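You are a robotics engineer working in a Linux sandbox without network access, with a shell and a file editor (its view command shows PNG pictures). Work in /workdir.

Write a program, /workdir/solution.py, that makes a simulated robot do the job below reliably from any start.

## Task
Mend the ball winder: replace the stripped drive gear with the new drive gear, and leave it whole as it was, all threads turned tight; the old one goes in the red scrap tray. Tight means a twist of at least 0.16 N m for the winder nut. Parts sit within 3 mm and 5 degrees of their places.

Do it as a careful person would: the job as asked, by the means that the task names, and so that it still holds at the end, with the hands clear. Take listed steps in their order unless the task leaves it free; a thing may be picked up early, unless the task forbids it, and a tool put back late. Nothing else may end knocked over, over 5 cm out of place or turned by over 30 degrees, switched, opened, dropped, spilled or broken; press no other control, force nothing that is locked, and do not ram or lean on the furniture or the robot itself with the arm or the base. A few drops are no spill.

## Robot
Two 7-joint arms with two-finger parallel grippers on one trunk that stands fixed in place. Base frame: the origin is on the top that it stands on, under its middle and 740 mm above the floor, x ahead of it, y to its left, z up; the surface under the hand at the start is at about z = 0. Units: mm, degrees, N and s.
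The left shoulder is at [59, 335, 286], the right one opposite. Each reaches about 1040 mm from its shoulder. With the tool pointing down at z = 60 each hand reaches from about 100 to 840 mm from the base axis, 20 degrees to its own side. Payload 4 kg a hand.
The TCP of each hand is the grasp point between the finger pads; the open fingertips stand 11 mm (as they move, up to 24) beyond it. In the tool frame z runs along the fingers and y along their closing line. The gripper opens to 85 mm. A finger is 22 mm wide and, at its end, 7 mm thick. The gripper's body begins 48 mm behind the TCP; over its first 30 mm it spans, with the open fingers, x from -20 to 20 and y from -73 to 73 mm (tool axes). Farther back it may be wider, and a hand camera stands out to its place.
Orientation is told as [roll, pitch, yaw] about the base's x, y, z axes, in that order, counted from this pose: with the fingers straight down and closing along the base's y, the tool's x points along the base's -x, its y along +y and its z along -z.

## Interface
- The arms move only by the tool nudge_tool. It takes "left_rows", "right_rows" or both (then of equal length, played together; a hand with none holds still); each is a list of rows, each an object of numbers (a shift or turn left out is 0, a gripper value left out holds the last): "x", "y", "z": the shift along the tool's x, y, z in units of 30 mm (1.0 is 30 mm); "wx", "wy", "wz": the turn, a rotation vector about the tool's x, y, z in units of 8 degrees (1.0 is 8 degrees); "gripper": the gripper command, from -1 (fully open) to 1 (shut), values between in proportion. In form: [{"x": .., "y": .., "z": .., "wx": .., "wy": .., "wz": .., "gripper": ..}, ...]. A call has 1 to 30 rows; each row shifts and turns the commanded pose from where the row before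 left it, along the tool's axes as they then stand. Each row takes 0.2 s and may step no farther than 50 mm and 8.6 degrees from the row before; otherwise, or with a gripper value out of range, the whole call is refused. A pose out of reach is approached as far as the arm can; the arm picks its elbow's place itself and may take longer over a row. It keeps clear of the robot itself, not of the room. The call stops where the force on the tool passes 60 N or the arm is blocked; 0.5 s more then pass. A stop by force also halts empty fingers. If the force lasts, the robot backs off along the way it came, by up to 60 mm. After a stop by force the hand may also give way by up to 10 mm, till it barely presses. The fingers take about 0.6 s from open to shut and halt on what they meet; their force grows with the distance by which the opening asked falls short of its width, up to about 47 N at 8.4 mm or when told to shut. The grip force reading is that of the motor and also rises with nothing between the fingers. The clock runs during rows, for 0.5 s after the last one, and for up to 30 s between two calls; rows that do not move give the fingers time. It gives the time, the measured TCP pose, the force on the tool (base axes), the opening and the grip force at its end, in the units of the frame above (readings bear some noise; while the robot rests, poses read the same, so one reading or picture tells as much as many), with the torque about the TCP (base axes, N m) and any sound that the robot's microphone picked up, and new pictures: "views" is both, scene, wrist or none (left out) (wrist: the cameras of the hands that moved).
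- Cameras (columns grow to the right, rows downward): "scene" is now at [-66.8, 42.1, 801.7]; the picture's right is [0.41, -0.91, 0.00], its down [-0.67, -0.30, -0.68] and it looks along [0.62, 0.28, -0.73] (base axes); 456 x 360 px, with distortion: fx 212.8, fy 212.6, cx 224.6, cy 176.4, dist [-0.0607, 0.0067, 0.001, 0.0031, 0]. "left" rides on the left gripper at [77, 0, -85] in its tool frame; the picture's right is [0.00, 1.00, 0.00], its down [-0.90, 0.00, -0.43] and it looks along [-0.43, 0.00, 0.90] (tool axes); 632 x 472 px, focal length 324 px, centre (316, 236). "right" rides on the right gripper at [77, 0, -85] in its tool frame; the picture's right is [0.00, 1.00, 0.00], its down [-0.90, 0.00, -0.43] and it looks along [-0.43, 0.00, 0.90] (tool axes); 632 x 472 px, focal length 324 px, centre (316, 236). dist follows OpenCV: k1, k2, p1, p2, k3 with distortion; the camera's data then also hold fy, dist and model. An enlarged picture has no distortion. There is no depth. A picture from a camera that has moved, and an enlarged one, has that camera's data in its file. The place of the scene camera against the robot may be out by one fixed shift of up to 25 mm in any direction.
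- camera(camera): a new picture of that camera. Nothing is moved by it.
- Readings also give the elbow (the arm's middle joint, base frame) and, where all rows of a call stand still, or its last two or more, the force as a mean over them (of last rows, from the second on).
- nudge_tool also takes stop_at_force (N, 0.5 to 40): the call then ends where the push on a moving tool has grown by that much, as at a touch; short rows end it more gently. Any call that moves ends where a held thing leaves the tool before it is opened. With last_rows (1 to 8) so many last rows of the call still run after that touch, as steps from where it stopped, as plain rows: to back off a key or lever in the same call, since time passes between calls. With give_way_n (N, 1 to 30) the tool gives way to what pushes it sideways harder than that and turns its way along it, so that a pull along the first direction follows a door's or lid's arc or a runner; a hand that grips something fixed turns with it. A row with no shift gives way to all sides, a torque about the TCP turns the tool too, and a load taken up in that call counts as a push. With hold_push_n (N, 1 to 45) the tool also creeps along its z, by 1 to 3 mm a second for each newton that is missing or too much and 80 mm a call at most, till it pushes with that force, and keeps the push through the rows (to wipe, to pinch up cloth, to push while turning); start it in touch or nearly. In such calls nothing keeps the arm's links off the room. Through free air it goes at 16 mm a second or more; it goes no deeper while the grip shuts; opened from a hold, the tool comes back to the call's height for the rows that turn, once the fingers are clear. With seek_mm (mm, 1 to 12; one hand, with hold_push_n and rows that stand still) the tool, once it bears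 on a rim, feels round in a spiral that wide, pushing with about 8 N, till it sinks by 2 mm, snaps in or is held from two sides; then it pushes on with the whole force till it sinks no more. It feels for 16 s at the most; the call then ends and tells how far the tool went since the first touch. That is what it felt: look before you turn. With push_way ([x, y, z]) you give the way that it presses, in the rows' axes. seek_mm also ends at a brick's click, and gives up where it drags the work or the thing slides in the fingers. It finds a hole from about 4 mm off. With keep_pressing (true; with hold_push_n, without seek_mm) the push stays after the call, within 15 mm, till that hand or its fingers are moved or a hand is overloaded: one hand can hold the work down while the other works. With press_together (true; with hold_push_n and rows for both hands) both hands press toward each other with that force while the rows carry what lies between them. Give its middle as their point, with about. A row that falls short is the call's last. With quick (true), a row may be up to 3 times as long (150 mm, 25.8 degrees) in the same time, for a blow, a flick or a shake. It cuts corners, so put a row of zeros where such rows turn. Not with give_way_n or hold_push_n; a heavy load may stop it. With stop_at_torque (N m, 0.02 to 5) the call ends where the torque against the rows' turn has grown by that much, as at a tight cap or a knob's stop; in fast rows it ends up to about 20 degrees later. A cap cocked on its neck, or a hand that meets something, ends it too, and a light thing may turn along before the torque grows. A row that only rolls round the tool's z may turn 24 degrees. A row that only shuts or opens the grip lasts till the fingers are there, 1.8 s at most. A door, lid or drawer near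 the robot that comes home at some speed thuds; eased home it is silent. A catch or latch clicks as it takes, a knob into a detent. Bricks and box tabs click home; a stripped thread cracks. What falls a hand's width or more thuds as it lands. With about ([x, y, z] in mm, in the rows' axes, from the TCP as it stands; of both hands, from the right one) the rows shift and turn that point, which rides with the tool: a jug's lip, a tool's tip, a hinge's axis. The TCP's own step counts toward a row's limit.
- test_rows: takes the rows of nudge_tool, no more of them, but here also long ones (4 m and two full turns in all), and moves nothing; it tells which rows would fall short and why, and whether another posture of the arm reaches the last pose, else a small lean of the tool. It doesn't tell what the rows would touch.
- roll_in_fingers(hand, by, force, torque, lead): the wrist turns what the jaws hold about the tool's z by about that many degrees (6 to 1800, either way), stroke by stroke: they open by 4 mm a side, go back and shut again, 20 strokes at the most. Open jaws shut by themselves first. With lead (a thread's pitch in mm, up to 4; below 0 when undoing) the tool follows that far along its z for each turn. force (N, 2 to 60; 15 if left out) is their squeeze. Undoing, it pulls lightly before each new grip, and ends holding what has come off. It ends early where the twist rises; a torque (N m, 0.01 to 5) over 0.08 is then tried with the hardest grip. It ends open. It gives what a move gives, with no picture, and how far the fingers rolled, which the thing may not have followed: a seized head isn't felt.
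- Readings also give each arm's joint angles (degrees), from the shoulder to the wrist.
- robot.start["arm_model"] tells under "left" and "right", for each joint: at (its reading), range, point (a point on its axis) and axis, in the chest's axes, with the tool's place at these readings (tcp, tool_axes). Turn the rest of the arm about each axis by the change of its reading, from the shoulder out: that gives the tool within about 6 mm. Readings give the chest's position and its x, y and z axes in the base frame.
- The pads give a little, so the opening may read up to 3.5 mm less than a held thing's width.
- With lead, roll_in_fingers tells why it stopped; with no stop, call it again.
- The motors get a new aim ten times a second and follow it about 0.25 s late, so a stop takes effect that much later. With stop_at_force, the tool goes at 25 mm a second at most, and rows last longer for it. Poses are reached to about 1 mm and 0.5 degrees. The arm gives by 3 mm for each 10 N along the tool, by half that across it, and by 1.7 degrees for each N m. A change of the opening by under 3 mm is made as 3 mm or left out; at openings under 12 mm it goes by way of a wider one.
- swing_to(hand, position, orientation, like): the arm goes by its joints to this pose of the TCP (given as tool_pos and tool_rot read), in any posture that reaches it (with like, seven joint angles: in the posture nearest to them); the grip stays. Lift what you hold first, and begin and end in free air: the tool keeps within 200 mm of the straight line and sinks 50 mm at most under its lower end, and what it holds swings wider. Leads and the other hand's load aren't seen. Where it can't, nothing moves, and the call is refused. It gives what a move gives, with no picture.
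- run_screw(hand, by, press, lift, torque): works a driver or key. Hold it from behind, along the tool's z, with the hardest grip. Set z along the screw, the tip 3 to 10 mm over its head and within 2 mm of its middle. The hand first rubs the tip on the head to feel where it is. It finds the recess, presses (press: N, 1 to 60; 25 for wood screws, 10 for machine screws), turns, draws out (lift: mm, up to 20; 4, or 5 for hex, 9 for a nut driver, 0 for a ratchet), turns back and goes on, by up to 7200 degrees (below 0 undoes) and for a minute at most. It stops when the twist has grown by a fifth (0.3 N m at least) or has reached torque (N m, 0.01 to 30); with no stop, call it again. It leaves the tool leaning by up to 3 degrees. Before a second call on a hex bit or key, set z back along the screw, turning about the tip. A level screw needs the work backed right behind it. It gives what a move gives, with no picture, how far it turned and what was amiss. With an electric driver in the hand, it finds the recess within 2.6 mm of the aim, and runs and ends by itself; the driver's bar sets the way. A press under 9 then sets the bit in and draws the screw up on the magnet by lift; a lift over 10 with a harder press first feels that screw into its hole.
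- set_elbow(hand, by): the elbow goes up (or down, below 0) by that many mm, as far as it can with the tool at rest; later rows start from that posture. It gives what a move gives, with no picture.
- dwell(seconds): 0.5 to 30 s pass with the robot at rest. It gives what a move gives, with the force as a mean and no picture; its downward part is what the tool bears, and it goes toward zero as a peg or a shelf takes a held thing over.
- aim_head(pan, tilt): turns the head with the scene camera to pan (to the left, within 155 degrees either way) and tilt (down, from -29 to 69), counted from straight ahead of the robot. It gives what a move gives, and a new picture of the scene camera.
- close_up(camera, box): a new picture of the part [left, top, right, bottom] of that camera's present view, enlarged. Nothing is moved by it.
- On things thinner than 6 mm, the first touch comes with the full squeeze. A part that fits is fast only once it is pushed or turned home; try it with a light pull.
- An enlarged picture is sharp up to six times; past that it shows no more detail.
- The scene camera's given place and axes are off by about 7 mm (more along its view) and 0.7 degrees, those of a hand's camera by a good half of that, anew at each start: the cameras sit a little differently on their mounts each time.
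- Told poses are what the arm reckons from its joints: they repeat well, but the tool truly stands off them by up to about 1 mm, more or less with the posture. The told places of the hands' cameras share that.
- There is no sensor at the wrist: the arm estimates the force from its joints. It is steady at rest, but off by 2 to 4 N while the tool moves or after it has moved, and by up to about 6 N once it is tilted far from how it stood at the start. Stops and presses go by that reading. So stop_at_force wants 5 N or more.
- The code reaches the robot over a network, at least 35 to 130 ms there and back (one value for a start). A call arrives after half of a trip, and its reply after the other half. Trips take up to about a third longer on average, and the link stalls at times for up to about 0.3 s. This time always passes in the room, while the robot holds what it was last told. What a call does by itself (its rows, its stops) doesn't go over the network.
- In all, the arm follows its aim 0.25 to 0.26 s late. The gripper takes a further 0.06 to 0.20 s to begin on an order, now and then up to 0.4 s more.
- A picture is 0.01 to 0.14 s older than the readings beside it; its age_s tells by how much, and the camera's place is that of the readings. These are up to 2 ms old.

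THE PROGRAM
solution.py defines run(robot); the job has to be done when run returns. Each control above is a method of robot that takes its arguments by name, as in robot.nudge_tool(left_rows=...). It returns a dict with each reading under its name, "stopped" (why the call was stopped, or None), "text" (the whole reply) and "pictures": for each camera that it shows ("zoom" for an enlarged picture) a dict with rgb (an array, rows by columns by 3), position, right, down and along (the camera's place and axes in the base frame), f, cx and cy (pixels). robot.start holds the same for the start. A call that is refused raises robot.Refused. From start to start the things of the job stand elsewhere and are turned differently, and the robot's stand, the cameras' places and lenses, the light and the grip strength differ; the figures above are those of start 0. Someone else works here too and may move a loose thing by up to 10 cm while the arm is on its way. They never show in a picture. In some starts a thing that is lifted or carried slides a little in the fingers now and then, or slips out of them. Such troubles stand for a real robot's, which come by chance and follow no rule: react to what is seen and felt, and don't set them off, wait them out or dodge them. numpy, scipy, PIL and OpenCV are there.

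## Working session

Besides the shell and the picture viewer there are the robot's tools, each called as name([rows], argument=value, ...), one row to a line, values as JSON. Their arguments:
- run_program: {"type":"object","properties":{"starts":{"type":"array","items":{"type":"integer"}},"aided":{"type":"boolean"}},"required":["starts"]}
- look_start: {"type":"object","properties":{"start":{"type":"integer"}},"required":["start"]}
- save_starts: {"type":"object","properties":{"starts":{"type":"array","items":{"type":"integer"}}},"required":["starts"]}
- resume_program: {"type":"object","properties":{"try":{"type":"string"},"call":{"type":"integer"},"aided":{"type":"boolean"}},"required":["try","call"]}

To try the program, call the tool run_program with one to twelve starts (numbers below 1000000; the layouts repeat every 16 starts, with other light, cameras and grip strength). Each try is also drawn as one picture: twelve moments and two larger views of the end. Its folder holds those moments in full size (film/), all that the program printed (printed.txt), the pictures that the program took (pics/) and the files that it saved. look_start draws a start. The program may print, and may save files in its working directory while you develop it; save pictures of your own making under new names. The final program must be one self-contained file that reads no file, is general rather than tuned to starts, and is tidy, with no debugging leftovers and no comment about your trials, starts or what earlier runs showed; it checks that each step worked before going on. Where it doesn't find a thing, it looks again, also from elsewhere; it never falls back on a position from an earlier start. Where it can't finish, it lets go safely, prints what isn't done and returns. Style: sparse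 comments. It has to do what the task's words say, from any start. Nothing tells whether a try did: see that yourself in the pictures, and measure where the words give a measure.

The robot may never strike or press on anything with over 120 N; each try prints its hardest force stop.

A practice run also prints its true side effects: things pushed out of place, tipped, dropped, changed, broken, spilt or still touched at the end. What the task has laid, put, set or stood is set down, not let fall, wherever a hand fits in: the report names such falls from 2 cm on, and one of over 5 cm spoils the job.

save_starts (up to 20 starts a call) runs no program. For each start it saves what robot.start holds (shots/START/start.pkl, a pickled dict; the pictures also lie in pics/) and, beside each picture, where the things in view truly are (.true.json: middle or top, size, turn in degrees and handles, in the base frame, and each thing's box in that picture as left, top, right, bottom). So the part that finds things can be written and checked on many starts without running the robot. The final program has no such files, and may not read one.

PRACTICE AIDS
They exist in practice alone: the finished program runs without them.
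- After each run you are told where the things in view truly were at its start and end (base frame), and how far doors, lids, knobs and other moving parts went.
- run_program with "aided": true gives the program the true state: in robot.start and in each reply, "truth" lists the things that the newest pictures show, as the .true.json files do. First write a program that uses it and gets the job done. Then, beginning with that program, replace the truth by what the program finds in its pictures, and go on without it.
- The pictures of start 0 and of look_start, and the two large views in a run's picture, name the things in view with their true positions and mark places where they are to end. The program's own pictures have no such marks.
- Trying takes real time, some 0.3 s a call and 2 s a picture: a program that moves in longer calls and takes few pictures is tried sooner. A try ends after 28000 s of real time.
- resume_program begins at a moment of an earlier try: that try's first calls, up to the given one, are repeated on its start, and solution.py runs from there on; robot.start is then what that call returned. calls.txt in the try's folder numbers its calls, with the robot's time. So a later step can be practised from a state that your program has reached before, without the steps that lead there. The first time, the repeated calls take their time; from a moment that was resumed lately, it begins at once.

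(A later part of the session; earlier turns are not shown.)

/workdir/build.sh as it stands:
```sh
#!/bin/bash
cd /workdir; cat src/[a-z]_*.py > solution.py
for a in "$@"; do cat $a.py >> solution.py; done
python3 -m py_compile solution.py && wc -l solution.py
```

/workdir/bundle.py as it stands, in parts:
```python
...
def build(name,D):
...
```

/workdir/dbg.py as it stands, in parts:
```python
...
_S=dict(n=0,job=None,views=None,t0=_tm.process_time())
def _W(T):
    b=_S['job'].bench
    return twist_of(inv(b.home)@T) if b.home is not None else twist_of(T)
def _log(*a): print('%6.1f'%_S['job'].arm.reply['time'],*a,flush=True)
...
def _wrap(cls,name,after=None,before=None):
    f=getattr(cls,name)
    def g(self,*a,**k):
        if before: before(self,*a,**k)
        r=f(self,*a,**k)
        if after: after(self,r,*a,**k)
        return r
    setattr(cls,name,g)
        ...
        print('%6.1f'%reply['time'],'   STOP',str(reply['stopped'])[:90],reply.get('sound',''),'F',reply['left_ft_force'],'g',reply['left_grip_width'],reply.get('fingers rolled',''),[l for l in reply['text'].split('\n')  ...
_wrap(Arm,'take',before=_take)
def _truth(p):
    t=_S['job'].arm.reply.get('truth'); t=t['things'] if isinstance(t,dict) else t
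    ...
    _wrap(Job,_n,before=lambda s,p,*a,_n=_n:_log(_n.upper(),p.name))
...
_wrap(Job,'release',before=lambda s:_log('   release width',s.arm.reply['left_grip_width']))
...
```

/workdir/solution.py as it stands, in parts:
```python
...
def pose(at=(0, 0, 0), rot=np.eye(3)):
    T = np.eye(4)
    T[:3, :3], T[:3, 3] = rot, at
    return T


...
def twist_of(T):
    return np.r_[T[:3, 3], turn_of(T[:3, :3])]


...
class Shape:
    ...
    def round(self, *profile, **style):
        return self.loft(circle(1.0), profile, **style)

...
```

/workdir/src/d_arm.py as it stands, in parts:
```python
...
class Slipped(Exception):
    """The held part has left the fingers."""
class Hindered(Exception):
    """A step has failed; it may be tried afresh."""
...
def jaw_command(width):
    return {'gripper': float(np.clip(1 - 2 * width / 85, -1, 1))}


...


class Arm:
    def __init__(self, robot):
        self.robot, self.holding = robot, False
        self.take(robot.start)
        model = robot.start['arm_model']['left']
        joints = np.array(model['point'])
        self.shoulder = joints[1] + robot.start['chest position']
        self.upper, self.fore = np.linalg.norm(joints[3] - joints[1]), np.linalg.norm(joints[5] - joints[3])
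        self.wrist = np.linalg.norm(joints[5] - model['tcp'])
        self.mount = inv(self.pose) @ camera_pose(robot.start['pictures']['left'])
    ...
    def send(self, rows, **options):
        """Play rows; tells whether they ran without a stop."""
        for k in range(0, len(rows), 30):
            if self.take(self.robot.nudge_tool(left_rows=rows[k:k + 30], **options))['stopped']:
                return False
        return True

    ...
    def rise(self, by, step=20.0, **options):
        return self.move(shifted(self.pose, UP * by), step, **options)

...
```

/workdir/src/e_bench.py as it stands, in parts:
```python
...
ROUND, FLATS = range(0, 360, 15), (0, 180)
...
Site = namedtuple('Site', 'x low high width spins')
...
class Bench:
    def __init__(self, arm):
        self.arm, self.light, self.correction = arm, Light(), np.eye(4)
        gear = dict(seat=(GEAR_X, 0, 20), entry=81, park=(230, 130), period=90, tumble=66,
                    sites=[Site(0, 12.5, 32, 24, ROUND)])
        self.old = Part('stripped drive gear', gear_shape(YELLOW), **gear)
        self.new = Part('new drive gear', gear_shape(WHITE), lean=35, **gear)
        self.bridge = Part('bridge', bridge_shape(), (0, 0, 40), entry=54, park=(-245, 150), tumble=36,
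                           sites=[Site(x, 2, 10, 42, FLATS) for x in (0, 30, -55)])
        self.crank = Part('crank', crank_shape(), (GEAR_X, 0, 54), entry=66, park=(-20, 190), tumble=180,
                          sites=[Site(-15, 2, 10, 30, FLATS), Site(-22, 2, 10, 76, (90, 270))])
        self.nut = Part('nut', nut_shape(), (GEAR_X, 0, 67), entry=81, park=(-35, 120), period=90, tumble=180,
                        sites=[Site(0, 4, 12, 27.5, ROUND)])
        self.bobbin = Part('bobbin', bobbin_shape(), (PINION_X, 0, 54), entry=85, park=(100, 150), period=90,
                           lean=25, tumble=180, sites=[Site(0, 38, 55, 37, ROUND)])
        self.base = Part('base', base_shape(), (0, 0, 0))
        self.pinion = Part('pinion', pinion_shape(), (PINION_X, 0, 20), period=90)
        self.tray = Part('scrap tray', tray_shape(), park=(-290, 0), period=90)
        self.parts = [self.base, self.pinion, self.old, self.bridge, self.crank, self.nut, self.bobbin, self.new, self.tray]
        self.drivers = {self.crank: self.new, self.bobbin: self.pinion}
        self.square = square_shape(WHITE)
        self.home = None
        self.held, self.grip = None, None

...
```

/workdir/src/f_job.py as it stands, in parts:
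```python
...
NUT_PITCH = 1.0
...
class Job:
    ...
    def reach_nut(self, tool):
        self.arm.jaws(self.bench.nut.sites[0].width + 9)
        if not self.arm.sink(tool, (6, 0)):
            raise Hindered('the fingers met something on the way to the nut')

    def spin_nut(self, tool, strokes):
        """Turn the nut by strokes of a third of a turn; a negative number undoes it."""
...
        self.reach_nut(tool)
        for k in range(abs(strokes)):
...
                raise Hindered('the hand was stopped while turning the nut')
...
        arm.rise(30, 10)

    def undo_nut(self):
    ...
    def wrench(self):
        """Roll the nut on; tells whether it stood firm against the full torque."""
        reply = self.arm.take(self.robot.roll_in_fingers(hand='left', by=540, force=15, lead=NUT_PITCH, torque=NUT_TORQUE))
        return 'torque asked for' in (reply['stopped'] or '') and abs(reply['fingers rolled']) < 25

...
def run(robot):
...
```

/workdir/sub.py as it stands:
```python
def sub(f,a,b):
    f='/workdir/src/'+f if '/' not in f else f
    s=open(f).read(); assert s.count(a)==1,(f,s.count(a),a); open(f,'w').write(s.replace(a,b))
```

```bash
cd /workdir && python3 - <<'EOF'
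exec(open('/workdir/sub.py').read())
sub('f_job.py','''        way, width = float(np.sign(strokes)), self.bench.nut.sites[0].width
        self.reach_nut(tool)
        rows = [{'wz': -2.5 * way}] * 3
        for k in range(abs(strokes)):
            rows += [jaw_command(0 if way < 0 and k == 0 else width - 6)]
            rows += [{'wz': 3 * way, 'z': way * NUT_PITCH / 450}] * 5 + [jaw_command(width + 9)] + [{'wz': -3 * way}] * 5
        if not self.arm.send(rows[:-5] + rows[:3]):
            raise Hindered('the hand was stopped while turning the nut')
        self.arm.rise(30, 10)
''','''        arm, way, width = self.arm, float(np.sign(strokes)), self.bench.nut.sites[0].width
        lead = way * NUT_PITCH / 3
        self.reach_nut(tool)
        for k in range(abs(strokes)):
            too_high = np.clip(arm.pose[2, 3] - tool[2, 3] + k * lead, -1, 1)
            if not arm.send(roll_rows(-way * (120 if k else 60), too_high / 2) + [jaw_command(0 if way < 0 and k == 0 else width - 6)]
                            + roll_rows(way * 120, lead) + [jaw_command(width + 9)]):
                raise Hindered('the hand was stopped while turning the nut')
        arm.send(roll_rows(-way * 60, 0))
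        arm.rise(30, 10)
''')
sub('d_arm.py','''class Arm:
''','''def roll_rows(angle, advance):
    count = int(np.ceil(abs(angle) / 24))
    return [{'wz': angle / count / 8, 'z': float(advance / count / 30)}] * count


class Arm:
''')
sub('e_bench.py',"Site(0, 3, 12, 27.5, ROUND)","Site(0, 4, 12, 27.5, ROUND)")
sub('/workdir/dbg.py',"_wrap(Job,'spin_nut',before=lambda s,t,n:_log('SPIN',n))","_wrap(Job,'spin_nut',before=lambda s,t,n:_log('SPIN',n),after=lambda s,r,t,n:_log('   spun dz %.1f'%(s.arm.pose[2,3]-30-t[2,3])))")
EOF
cat > drop.py <<'EOF'

# ======== practice only: let go of a part on the way, to exercise the recovery
import json as _js
_plan=_js.loads('''PLAN''')
_cnt={}
_follow=Arm.follow
def _dropping(self,poses,**k):
    j=_S['job']; b=j.bench
    if self.holding and not k and np.linalg.norm((poses[-1]-self.pose)[:2,3])>40:
        n=_cnt[b.held.name]=_cnt.get(b.held.name,0)+1
        key=str(int(abs(j.robot.start['left_tool_pos'][0])*10)%len(_plan))
        share=_plan[key].get('%s %d'%(b.held.name,n))
        if share is not None:
            cut=max(1,int(round(share*len(poses))))
            rows=[]
            for A,B in zip([self.pose]+poses,poses[:cut+2]):
                rows.append(dict(zip(('x','y','z','wx','wy','wz'),map(float,twist_of(inv(A)@B)/[30,30,30,8,8,8]))))
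            rows[max(0,cut-2)].update(jaw_command(self.width+12))
            self.holding=False
            self.send(rows); self.send([jaw_command(0)])
            _log('#### DROPPED',b.held.name,_W(self.pose@b.grip))
            raise Slipped('it slipped out of the fingers')
    return _follow(self,poses,**k)
Arm.follow=_dropping
EOF
cat > mkdrop.py <<'EOF'
import sys,json,subprocess
plan=json.dumps({str(i):p for i,p in enumerate(eval(sys.argv[1]))})
subprocess.run('./build.sh dbg',shell=True)
open('solution.py','a').write(open('drop.py').read().replace('PLAN',plan))
EOF
./build.sh dbg
```

```text
1718 solution.py
```

run_program(starts=[0,9,15,3], aided=true)

```text
start 0: the program ran to its end; ended at 591 s after 329 calls; force stops 0; side effects: none; picture: runs/023_start0/film.png
truly, at the start (base frame, mm): new drive gear middle [892.0, 602.0, 34.0], turned 140.0 degrees; winder bridge middle [693.0, 453.0, 57.0], turned -135.0 degrees; winder crank middle [656.0, 415.0, 88.0], turned -135.0 degrees; winder bobbin middle [742.0, 502.0, 103.0], turned -135.0 degrees; winder nut middle [672.0, 431.0, 86.0], turned -135.0 degrees; stripped drive gear middle [672.0, 431.0, 54.0], turned -135.0 degrees; red scrap tray top [488.0, 247.0, 15.0], turned 45.0 degrees; scrap tray middle [488.0, 247.0, 22.0], turned -135.0 degrees
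truly, at the end (base frame, mm): new drive gear middle [672.0, 431.0, 54.0], turned 135.0 degrees; winder bridge middle [693.0, 453.0, 57.0], turned -135.0 degrees; winder crank middle [656.0, 415.0, 88.0], turned -135.0 degrees; winder bobbin middle [743.0, 502.0, 103.0], turned -135.0 degrees; winder nut middle [672.0, 431.0, 86.0], turned -61.0 degrees; stripped drive gear middle [488.0, 248.0, 38.0], turned -135.0 degrees; red scrap tray top [488.0, 248.0, 15.0], turned 45.0 degrees; scrap tray middle [488.0, 248.0, 22.0], turned -135.0 degrees; yellow baby jumper middle [681.0, 84.0, 29.0], its own corners (two of the hem, then the upper outer ends) [[702.0, 163.0, 6.0], [649.0, -41.0, 9.0], [738.0, 69.0, 8.0], [731.0, 74.0, 5.0]], the middle of its top edge [747.0, 98.0, 19.0], 21% lying open; finishing basket middle [672.0, 71.0, 40.0], turned -135.0 degrees; ball winder base middle [693.0, 452.0, 70.0], turned -135.0 degrees; winder board middle [651.0, 495.0, 11.0], turned -135.0 degrees
.49] roll 0 slack 234 cpu 20.1
 557.6    winder 0.67 1742 [-0.11 -0.04 -0.61 -0.01  0.01  0.03]
 557.6    conv pinion True score 0.73 seen 367 paint 0.00 share 0.00 [69.73  0.12 20.12 -0.02 -0.05  0.02]
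 557.6    measure pinion True [69.73  0.12 20.12 -0.02 -0.05  0.02] 
 557.6 PICK bobbin
 557.6    plan bobbin lean 25 w 37 slants 25 25 rolls -11 1 end [69.9   0.01 53.37 -0.01  0.01  0.02]
 562.1 LOOK L45 [ 93.2  153.78 102.79] roll -11 slack 194 cpu 20.8
 562.1    conv bobbin True score 0.75 seen 1094 paint 0.88 share 1.00 [ 99.85 150.45   0.08   0.06  -0.04   0.04]
 562.1    measure bobbin True [ 99.85 150.45   0.08   0.06  -0.04   0.04] ERR [-0.02 -0.54 -0.41] yaw 0.0 tilt 0
 564.7       moved True to z 69.6 err [0.05 0.39 0.26] 0.33 F [-0.7, -0.1, 4.4]
 565.8       moved True to z 63.6 err [ 0.05 -0.31  0.56] 0.25 F [-0.7, 1.1, 2.4]
 568.0       moved True to z 76.3 err [ 0.5  0.  -0.4] 0.10 F [-1.5, -1.0, 1.4]
 568.0 INSTALL bobbin
 572.1 LOOK L46 [ 61.9    3.51 158.09] roll 1 slack 149 cpu 21.3
 572.1    held bobbin True 0.69 change [-0.3   0.07 -0.23] [0.28 0.4  0.16] ERR [-0.16 -0.17 -0.63] yaw 0.2 tilt 0
 572.1    winder 0.69 692 [ 0.04 -0.3  -0.68 -0.07  0.    0.14]
 573.6       moved True to z 154.1 err [-0.19  0.3   0.12] 0.47 F [-0.6, -0.2, 1.9]
 574.4       moved True to z 150.6 err [-0.19  0.    0.22] 0.31 F [-2.1, -0.9, 1.9]
 576.2    lower gap -0.9 F [-2.5, -1.3, 1.2] lateral [ 0.26 -0.24]
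 578.8    lower gap 0.5 F [0.0, -0.2, 3.9] lateral [ 0.13 -0.44]
 578.8    release width 36.8
 582.4 LOOK L47 [ 62.96   4.01 157.79] roll 1 slack 149 cpu 21.7
 582.4    winder 0.67 1785 [ 0.25 -0.28 -0.45  0.06 -0.04 -0.03]
 582.4    conv bobbin True score 0.74 seen 1085 paint 0.88 share 1.00 [70.29 -0.49 53.91 -0.01 -0.13  0.11]
 582.4    measure bobbin True [70.29 -0.49 53.91 -0.01 -0.13  0.11] ERR [ 0.03 -0.11 -0.58] yaw 0.1 tilt 0
 588.2 LOOK L48 [-312.94   35.9   229.79] roll -0 slack 331 cpu 22.3
 588.2    conv scrap tray True score 0.77 seen 365 paint 0.83 share 0.64 [-289.94   -0.15    0.33   -0.02    0.01    0.04]
 588.2    measure scrap tray True [-289.94   -0.15    0.33   -0.02    0.01    0.04] ERR [-0.2  -0.41  0.34] yaw 0.0 tilt 0
 588.2    conv stripped drive gear True score 0.65 seen 410 paint 0.96 share 1.00 [-289.86   -0.11    4.48   -0.21    0.01   -0.23]
 588.2    measure stripped drive gear True [-289.86   -0.11    4.48   -0.21    0.01   -0.23] ERR [-0.12 -0.28  0.5 ] yaw -0.2 tilt 0
The winder is mended.
 588.2    release width 85.3

start 9: the program ran to its end; ended at 565 s after 312 calls; force stops 0; side effects: none; picture: runs/023_start9/film.png
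truly, at the start (base frame, mm): new drive gear middle [911.0, 661.0, 34.0], turned 80.0 degrees; winder bridge middle [693.0, 453.0, 57.0], turned -135.0 degrees; winder crank middle [656.0, 415.0, 88.0], turned -135.0 degrees; winder bobbin middle [742.0, 502.0, 103.0], turned -135.0 degrees; winder nut middle [672.0, 431.0, 86.0], turned -135.0 degrees; stripped drive gear middle [672.0, 431.0, 54.0], turned -135.0 degrees; red scrap tray top [488.0, 247.0, 15.0], turned 45.0 degrees; scrap tray middle [488.0, 247.0, 22.0], turned -135.0 degrees; winder board middle [651.0, 495.0, 11.0], turned -135.0 degrees; ball winder base middle [693.0, 453.0, 70.0], turned -135.0 degrees
truly, at the end (base frame, mm): new drive gear middle [672.0, 431.0, 54.0], turned 46.0 degrees; winder bridge middle [694.0, 452.0, 57.0], turned -135.0 degrees; winder crank middle [657.0, 414.0, 88.0], turned -134.0 degrees; winder bobbin middle [743.0, 502.0, 103.0], turned -135.0 degrees; stripped drive gear middle [489.0, 247.0, 38.0], turned -135.0 degrees; red scrap tray top [488.0, 247.0, 15.0], turned 45.0 degrees; scrap tray middle [488.0, 247.0, 22.0], turned -135.0 degrees; yellow baby jumper middle [681.0, 84.0, 29.0], its own corners (two of the hem, then the upper outer ends) [[702.0, 163.0, 6.0], [649.0, -41.0, 9.0], [738.0, 69.0, 8.0], [731.0, 74.0, 5.0]], the middle of its top edge [747.0, 98.0, 19.0], 21% lying open; finishing basket middle [672.0, 71.0, 40.0], turned -135.0 degrees; ball winder base middle [693.0, 452.0, 70.0], turned -135.0 degrees; winder board middle [651.0, 495.0, 11.0], turned -135.0 degrees
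 roll -0 slack 238 cpu 18.0
 530.5    winder 0.69 1817 [ 0.01 -0.87 -0.1   0.    0.02  0.05]
 530.5    conv pinion True score 0.76 seen 366 paint 0.00 share 0.00 [69.93 -0.62 20.59 -0.03 -0.   -0.03]
 530.5    measure pinion True [69.93 -0.62 20.59 -0.03 -0.   -0.03] 
 530.5 PICK bobbin
 530.5    plan bobbin lean 25 w 37 slants 25 25 rolls -11 1 end [70.03 -0.8  53.88  0.    0.02 -0.03]
 535.4 LOOK L42 [ 93.86 155.01 102.96] roll -11 slack 195 cpu 18.7
 535.4    conv bobbin True score 0.71 seen 1100 paint 0.88 share 1.00 [100.33 150.26   0.16   0.02  -0.04   0.01]
 535.4    measure bobbin True [100.33 150.26   0.16   0.02  -0.04   0.01] ERR [ 0.16 -0.44 -0.8 ] yaw 0.1 tilt 0
 538.0       moved True to z 69.7 err [-0.81 -0.31 -0.15] 0.46 F [-0.3, -0.1, 1.4]
 539.0       moved True to z 63.7 err [-0.01  0.29  0.65] 0.30 F [-1.0, -0.7, -0.2]
 541.9       moved True to z 76.5 err [ 0.4 -0.2 -0.5] 0.10 F [-0.6, -0.1, 0.0]
 541.9 INSTALL bobbin
 546.0 LOOK L43 [ 64.09   2.88 158.86] roll 1 slack 149 cpu 19.2
 546.0    held bobbin True 0.74 change [-0.04  0.02 -0.01] [ 0.01  0.06 -0.02] ERR [-0.36  0.31 -0.38] yaw 0.1 tilt 0
 546.0    winder 0.76 788 [-0.14 -0.95 -0.52 -0.   -0.    0.15]
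 547.5       moved True to z 154.3 err [-0.15  0.06 -0.03] 0.08 F [-2.8, 0.8, 0.6]
 548.2       moved True to z 150.8 err [ 0.15  0.36 -0.13] 0.44 F [-3.6, -0.6, 1.2]
 549.8    lower gap -0.2 F [-1.0, 1.2, 0.7] lateral [-0.17 -0.31]
 552.4    lower gap 0.7 F [-2.6, 0.1, 3.2] lateral [0.19 0.61]
 552.4    release width 36.9
 556.3 LOOK L44 [ 63.95   3.45 158.46] roll 1 slack 150 cpu 19.6
 556.3    winder 0.71 1941 [ 0.23 -0.83 -0.18 -0.09 -0.02  0.21]
 556.3    conv bobbin True score 0.76 seen 1097 paint 0.91 share 1.00 [70.29 -0.37 54.18 -0.03 -0.12  0.09]
 556.3    measure bobbin True [70.29 -0.37 54.18 -0.03 -0.12  0.09] ERR [-0.03  0.25 -0.78] yaw 0.2 tilt 0
 562.0 LOOK L45 [-312.47   36.35  228.16] roll -0 slack 336 cpu 20.1
 562.0    conv scrap tray True score 0.89 seen 381 paint 0.72 share 0.64 [-289.81    0.53    0.17   -0.04    0.02    0.05]
 562.0    measure scrap tray True [-289.81    0.53    0.17   -0.04    0.02    0.05] ERR [ 0.58  0.64 -0.29] yaw 0.1 tilt 0
 562.0    conv stripped drive gear True score 0.68 seen 417 paint 0.82 share 1.00 [-289.55   -0.18    3.98   -0.17   -0.14    0.1 ]
 562.0    measure stripped drive gear True [-289.55   -0.18    3.98   -0.17   -0.14    0.1 ] ERR [ 0.07  0.69 -0.48] yaw 0.2 tilt 0
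The winder is mended.
 562.0    release width 85.1

start 15: the program ran to its end; ended at 549 s after 318 calls; force stops 0; side effects: none; picture: runs/023_start15/film.png
truly, at the start (base frame, mm): new drive gear middle [914.0, 639.0, 34.0], turned -141.0 degrees; winder bridge middle [693.0, 453.0, 57.0], turned -135.0 degrees; winder crank middle [656.0, 415.0, 88.0], turned -135.0 degrees; winder bobbin middle [742.0, 502.0, 103.0], turned -135.0 degrees; winder nut middle [672.0, 431.0, 86.0], turned -135.0 degrees; stripped drive gear middle [672.0, 431.0, 54.0], turned -135.0 degrees; red scrap tray top [488.0, 247.0, 15.0], turned 45.0 degrees; winder board middle [651.0, 495.0, 11.0], turned -135.0 degrees; ball winder base middle [693.0, 453.0, 70.0], turned -135.0 degrees; scrap tray middle [488.0, 247.0, 22.0], turned -135.0 degrees
truly, at the end (base frame, mm): new drive gear middle [671.0, 431.0, 54.0], turned -136.0 degrees; winder bridge middle [692.0, 452.0, 57.0], turned -135.0 degrees; winder crank middle [655.0, 415.0, 88.0], turned -136.0 degrees; winder bobbin middle [742.0, 502.0, 103.0], turned -135.0 degrees; winder nut middle [671.0, 431.0, 86.0], turned 177.0 degrees; stripped drive gear middle [489.0, 248.0, 38.0], turned -135.0 degrees; red scrap tray top [488.0, 247.0, 15.0], turned 45.0 degrees; scrap tray middle [488.0, 247.0, 22.0], turned -135.0 degrees; yellow baby jumper middle [681.0, 84.0, 29.0], its own corners (two of the hem, then the upper outer ends) [[702.0, 163.0, 6.0], [649.0, -41.0, 9.0], [738.0, 69.0, 8.0], [731.0, 74.0, 5.0]], the middle of its top edge [747.0, 98.0, 19.0], 21% lying open; finishing basket middle [672.0, 71.0, 40.0], turned -135.0 degrees; ball winder base middle [692.0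, 452.0, 70.0], turned -135.0 degrees; winder board middle [650.0, 495.0, 11.0], turned -135.0 degrees
v bobbin True score 0.78 seen 1096 paint 0.88 share 1.00 [100.42 149.98   0.35  -0.06  -0.02  -0.1 ]
 514.6    measure bobbin True [100.42 149.98   0.35  -0.06  -0.02  -0.1 ] ERR [-0.84 -0.58  0.88] yaw -0.2 tilt 0
 517.1       moved True to z 69.9 err [0.44 0.52 0.08] 0.20 F [0.1, 1.3, 1.0]
 518.0       moved True to z 63.9 err [0.14 0.42 0.28] 0.20 F [0.5, 0.2, 0.1]
 520.9       moved True to z 75.9 err [-0.2  0.4 -0.2] 0.00 F [1.8, -0.4, -1.5]
 520.9 INSTALL bobbin
 524.9 LOOK L44 [ 63.43   3.79 158.47] roll 1 slack 148 cpu 18.9
 524.9    held bobbin True 0.74 change [-0.06  0.01  0.13] [0.45 0.09 0.33] ERR [-0.84 -0.17  1.36] yaw -0.4 tilt 0
 524.9    winder 0.76 792 [-0.69  0.29 -0.24  0.    0.01 -0.08]
 526.3       moved True to z 153.9 err [0.41 0.23 0.16] 0.12 F [-0.6, 1.9, -3.0]
 527.1       moved True to z 150.4 err [-0.49 -0.27 -0.04] 0.12 F [-1.1, 1.1, -2.5]
 528.6    lower gap 2.4 F [-2.6, -0.5, 2.0] lateral [ 0.5  -0.45]
 530.8 LOOK L45 [ 62.66   4.14 155.37] roll 1 slack 150 cpu 19.2
 530.8    held bobbin True 0.75 change [-0.04 -0.14  0.  ] [-0.11  0.03 -0.04] ERR [-0.9  -0.46  1.25] yaw 0.1 tilt 0
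 530.8    winder 0.76 781 [-0.64  0.5  -0.29 -0.    0.   -0.08]
 532.0       moved True to z 153.9 err [ 0.54 -0.49  0.42] 0.23 F [0.9, -0.3, -2.9]
 532.8       moved True to z 150.4 err [-0.66  0.31 -0.58] 0.44 F [0.8, -0.3, -1.4]
 534.3    lower gap -1.6 F [0.4, -0.8, -1.0] lateral [ 0.42 -0.11]
 536.9    lower gap 0.3 F [2.2, 1.7, 2.9] lateral [ 0.48 -0.05]
 536.9    release width 36.9
 540.7 LOOK L46 [ 61.31   4.49 157.87] roll 1 slack 151 cpu 19.5
 540.7    winder 0.73 1929 [-0.05  0.05  0.17  0.02  0.05 -0.08]
 540.7    conv bobbin True score 0.81 seen 1083 paint 0.90 share 1.00 [69.28  0.36 54.44 -0.   -0.01  0.29]
 540.7    measure bobbin True [69.28  0.36 54.44 -0.   -0.01  0.29] ERR [-1.17 -0.26  0.97] yaw 0.2 tilt 0
 545.9 LOOK L47 [-311.89   33.5   230.57] roll 0 slack 328 cpu 20.0
 545.9    conv scrap tray True score 0.89 seen 368 paint 0.72 share 0.64 [-290.32   -0.04   -0.15   -0.04    0.02    0.06]
 545.9    measure scrap tray True [-290.32   -0.04   -0.15   -0.04    0.02    0.06] ERR [-0.84  0.78  0.88] yaw -0.1 tilt 0
 545.9    conv stripped drive gear True score 0.72 seen 392 paint 0.80 share 1.00 [-289.35   -0.49    3.29   -0.05    0.05    0.05]
 545.9    measure stripped drive gear True [-289.35   -0.49    3.29   -0.05    0.05    0.05] ERR [-1.26  0.34  0.32] yaw -0.1 tilt 0
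The winder is mended.
 545.9    release width 85.2

start 3: the program ran to its end; ended at 569 s after 305 calls; force stops 0; side effects: none; picture: runs/023_start3/film.png
truly, at the start (base frame, mm): new drive gear middle [918.0, 651.0, 34.0], turned 142.0 degrees; winder bridge middle [693.0, 453.0, 57.0], turned -135.0 degrees; winder crank middle [656.0, 415.0, 88.0], turned -135.0 degrees; winder bobbin middle [742.0, 502.0, 103.0], turned -135.0 degrees; winder nut middle [672.0, 431.0, 86.0], turned -135.0 degrees; stripped drive gear middle [672.0, 431.0, 54.0], turned -135.0 degrees; red scrap tray top [488.0, 247.0, 15.0], turned 45.0 degrees
truly, at the end (base frame, mm): new drive gear middle [672.0, 432.0, 54.0], turned 134.0 degrees; winder bridge middle [693.0, 453.0, 57.0], turned -135.0 degrees; winder crank middle [655.0, 416.0, 88.0], turned -136.0 degrees; winder bobbin middle [743.0, 502.0, 103.0], turned -135.0 degrees; winder nut middle [672.0, 431.0, 86.0], turned -62.0 degrees; stripped drive gear middle [489.0, 248.0, 38.0], turned -135.0 degrees; red scrap tray top [488.0, 248.0, 15.0], turned 45.0 degrees; scrap tray middle [488.0, 248.0, 22.0], turned -135.0 degrees; yellow baby jumper middle [681.0, 84.0, 29.0], its own corners (two of the hem, then the upper outer ends) [[702.0, 163.0, 6.0], [649.0, -41.0, 9.0], [738.0, 69.0, 8.0], [731.0, 74.0, 5.0]], the middle of its top edge [747.0, 98.0, 19.0], 21% lying open; finishing basket middle [672.0, 71.0, 40.0], turned -135.0 degrees; ball winder base middle [693.0, 453.0, 70.0], turned -135.0 degrees; winder board middle [650.0, 495.0, 11.0], turned -135.0 degrees
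] roll 0 slack 232 cpu 17.7
 533.1    winder 0.74 1673 [-0.28  0.09 -0.54  0.02  0.01  0.01]
 533.1    conv pinion True score 0.77 seen 384 paint 0.00 share 0.00 [69.42  0.1  20.35 -0.06  0.09 -0.06]
 533.1    measure pinion True [69.42  0.1  20.35 -0.06  0.09 -0.06] 
 533.1 PICK bobbin
 533.1    plan bobbin lean 25 w 37 slants 25 25 rolls -11 1 end [69.73  0.08 53.45  0.02  0.01 -0.06]
 537.8 LOOK L41 [ 93.52 154.22 103.61] roll -11 slack 193 cpu 18.4
 537.8    conv bobbin True score 0.73 seen 1031 paint 0.89 share 1.00 [ 99.96 150.27   0.01  -0.01   0.04   0.12]
 537.8    measure bobbin True [ 99.96 150.27   0.01  -0.01   0.04   0.12] ERR [-0.25 -0.48 -1.  ] yaw 0.1 tilt 0
 540.5       moved True to z 69.6 err [-0.16  0.48 -0.55] 0.13 F [2.0, 0.6, 0.2]
 541.5       moved True to z 63.6 err [-0.26 -0.22  0.75] 0.40 F [0.9, -0.8, 0.6]
 544.1       moved True to z 76.5 err [ 0.2 -0.5 -0.7] 0.10 F [1.9, -1.2, -0.2]
 544.1 INSTALL bobbin
 548.5 LOOK L42 [ 63.19   3.76 159.01] roll 1 slack 147 cpu 18.8
 548.5    held bobbin True 0.73 change [-0.02  0.    0.12] [-0.04 -0.07 -0.02] ERR [-0.48  0.37 -0.5 ] yaw 0.0 tilt 0
 548.5    winder 0.77 726 [-0.06 -0.15 -0.29 -0.03  0.01  0.04]
 550.2       moved True to z 154.7 err [-0.06  0.03 -0.2 ] 0.06 F [0.4, -0.2, -0.4]
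 551.1       moved True to z 151.2 err [-0.06  0.13  0.  ] 0.06 F [-0.2, -0.4, -0.5]
 552.9    lower gap -1.7 F [0.5, -0.4, -0.3] lateral [0.18 0.19]
 555.6    lower gap 0.5 F [-1.6, 0.2, 2.2] lateral [ 0.32 -0.24]
 555.6    release width 36.7
 559.6 LOOK L43 [ 62.2    4.61 158.91] roll 1 slack 148 cpu 19.2
 559.6    winder 0.75 1917 [-0.25  0.05 -0.16  0.02  0.02 -0.02]
 559.6    conv bobbin True score 0.75 seen 1056 paint 0.92 share 1.00 [69.84 -0.1  54.   -0.05  0.    0.09]
 559.6    measure bobbin True [69.84 -0.1  54.   -0.05  0.    0.09] ERR [-0.63  0.49 -1.02] yaw 0.1 tilt 0
 565.7 LOOK L44 [-311.92   35.54  228.01] roll -0 slack 331 cpu 19.7
 565.7    conv scrap tray True score 0.89 seen 377 paint 0.77 share 0.64 [-290.41    0.79    0.18   -0.03    0.03    0.05]
 565.7    measure scrap tray True [-290.41    0.79    0.18   -0.03    0.03    0.05] ERR [-0.95  0.48 -0.34] yaw 0.1 tilt 0
 565.7    conv stripped drive gear True score 0.69 seen 420 paint 0.81 share 1.00 [-289.74    0.1     3.99   -0.2     0.09   -0.28]
 565.7    measure stripped drive gear True [-289.74    0.1     3.99   -0.2     0.09   -0.28] ERR [-0.96  0.58 -0.52] yaw -0.3 tilt 0
The winder is mended.
 565.7    release width 85.1
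```

```bash
cd /workdir && cat > rep.sh <<'EOF'
#!/bin/bash
for d in runs/$1_*; do echo "== $d"; grep -h "trying\|STOP\|NOT free\|False\|DROPPED\|locate\|Stopped\|Traceback\|Error\|spun\|nut height\|mended\|leads" $d/printed.txt | cut -c1-210; awk '/INSTALL/{n=$3" "$4} /lower gap/{ if ($4>1.6) print "   miss",n,$0}' $d/printed.txt | cut -c1-140; done
EOF
chmod +x rep.sh; ./rep.sh 023; cp -r src src_v2
```

```text
== runs/023_start0
  67.0    nut height -0.00
 178.5    spun dz 7.8
 180.6    nut height 5.82
 424.6    nut height 6.29
 512.9    spun dz -5.9
 514.8    nut height 0.66
 535.2    STOP the twist at the wrist rose to the torque asked for  F [-1.2, 0.6, 2.3] g 41.5 122.0 []
 546.6    STOP the twist at the wrist rose to the torque asked for  F [-2.7, -0.1, 2.4] g 41.5 1.0 []
 552.3    nut height 0.39
The winder is mended.
== runs/023_start15
  63.5    nut height 0.39
 171.4    spun dz 8.0
 173.2    nut height 6.40
 386.8    nut height 6.53
 481.8    spun dz -6.5
 483.6    nut height 0.67
 500.8    STOP the twist at the wrist rose to the torque asked for  F [-0.3, 0.3, -2.2] g 41.2 21.0 []
 505.2    nut height 0.48
The winder is mended.
   miss bridge   318.9    lower gap 4.1 F [-0.5, -2.2, 6.6] lateral [-0.3  -1.01]
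   miss bobbin   528.6    lower gap 2.4 F [-2.6, -0.5, 2.0] lateral [ 0.5  -0.45]
== runs/023_start3
  68.7    nut height 0.14
 183.4    spun dz 8.2
 185.4    nut height 6.24
 407.8    nut height 6.50
 503.8    spun dz -5.6
 505.9    nut height 0.73
 523.4    STOP the twist at the wrist rose to the torque asked for  F [1.1, -0.9, -0.5] g 41.6 21.0 []
 527.9    nut height 0.55
The winder is mended.
== runs/023_start9
  62.4    nut height 0.24
 169.8    spun dz 8.1
 171.7    nut height 6.11
 394.6    nut height 6.34
 489.5    spun dz -4.7
 491.4    nut height 0.50
 511.1    STOP the twist at the wrist rose to the torque asked for  F [-2.5, 0.2, 1.1] g 42.4 61.0 []
 522.6    STOP the twist at the wrist rose to the torque asked for  F [0.7, 0.0, 0.5] g 41.2 1.0 []
 525.7    nut height 0.43
The winder is mended.
   miss crank   355.4    lower gap 2.4 F [-3.6, -1.0, 7.1] lateral [-0.16 -0.46]
```

View /workdir/runs/023_start0/film.png

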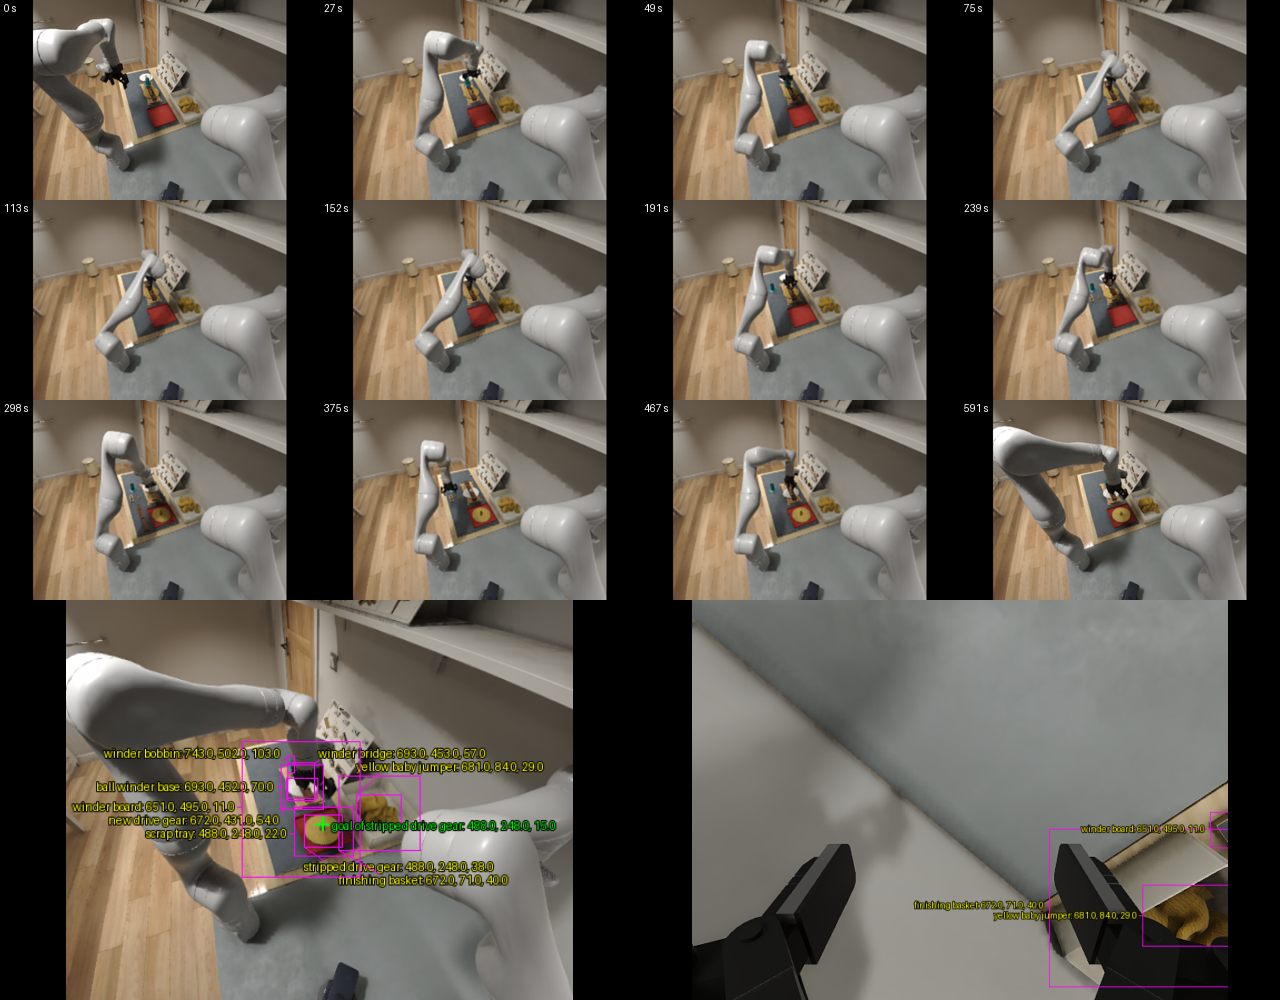

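```bash
cd /workdir && python3 - <<'EOF'
exec(open('/workdir/sub.py').read())
sub('f_job.py',"abs(reply['fingers rolled']) < 25","abs(reply['fingers rolled']) < 10")
sub('/workdir/dbg.py',"_wrap(Arm,'take',before=_take)","_wrap(Arm,'take',before=_take)\n_wrap(Job,'wrench',after=lambda s,r:_log('   wrench',r,repr(s.arm.reply['text'][:420])))")
EOF
cat > drop.py <<'EOF'

# ======== practice only: let go of a part on the way, to exercise the recovery
_D=dict(armed=False,rng=None,k=0)
def _arm_drop(s,part,*a):
    if _D['rng'] is None: _D['rng']=np.random.default_rng(int(abs(s.robot.start['left_tool_pos'][0])*10)+SEED)
    _D['k']+=1; _D['armed']=_D['k'] in WHICH
_wrap(Job,'bring',before=_arm_drop)
_follow=Arm.follow
def _dropping(self,poses,**k):
    b=_S['job'].bench
    if _D['armed'] and self.holding and not k and np.linalg.norm((poses[-1]-self.pose)[:2,3])>40:
        _D['armed']=False
        cut=int(_D['rng'].integers(0,len(poses)))
        rows=[dict(zip(('x','y','z','wx','wy','wz'),map(float,twist_of(inv(A)@B)/[30,30,30,8,8,8]))) for A,B in zip([self.pose]+poses,poses[:cut+3])]
        rows[cut].update(jaw_command(self.width+12))
        self.holding=False
        self.send(rows)
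        _log('#### DROPPED',b.held.name,'row %d of %d'%(cut,len(poses)),_W(poses[cut]@b.grip))
        raise Slipped('it slipped out of the fingers')
    return _follow(self,poses,**k)
Arm.follow=_dropping
EOF
cat > mkdrop.sh <<'EOF'
#!/bin/bash
cd /workdir; ./build.sh dbg; sed "s/SEED/$1/; s/WHICH/$2/" drop.py >> solution.py; python3 -m py_compile solution.py
EOF
chmod +x mkdrop.sh; ./mkdrop.sh 0 "range(20)"
```

```text
1719 solution.py
```

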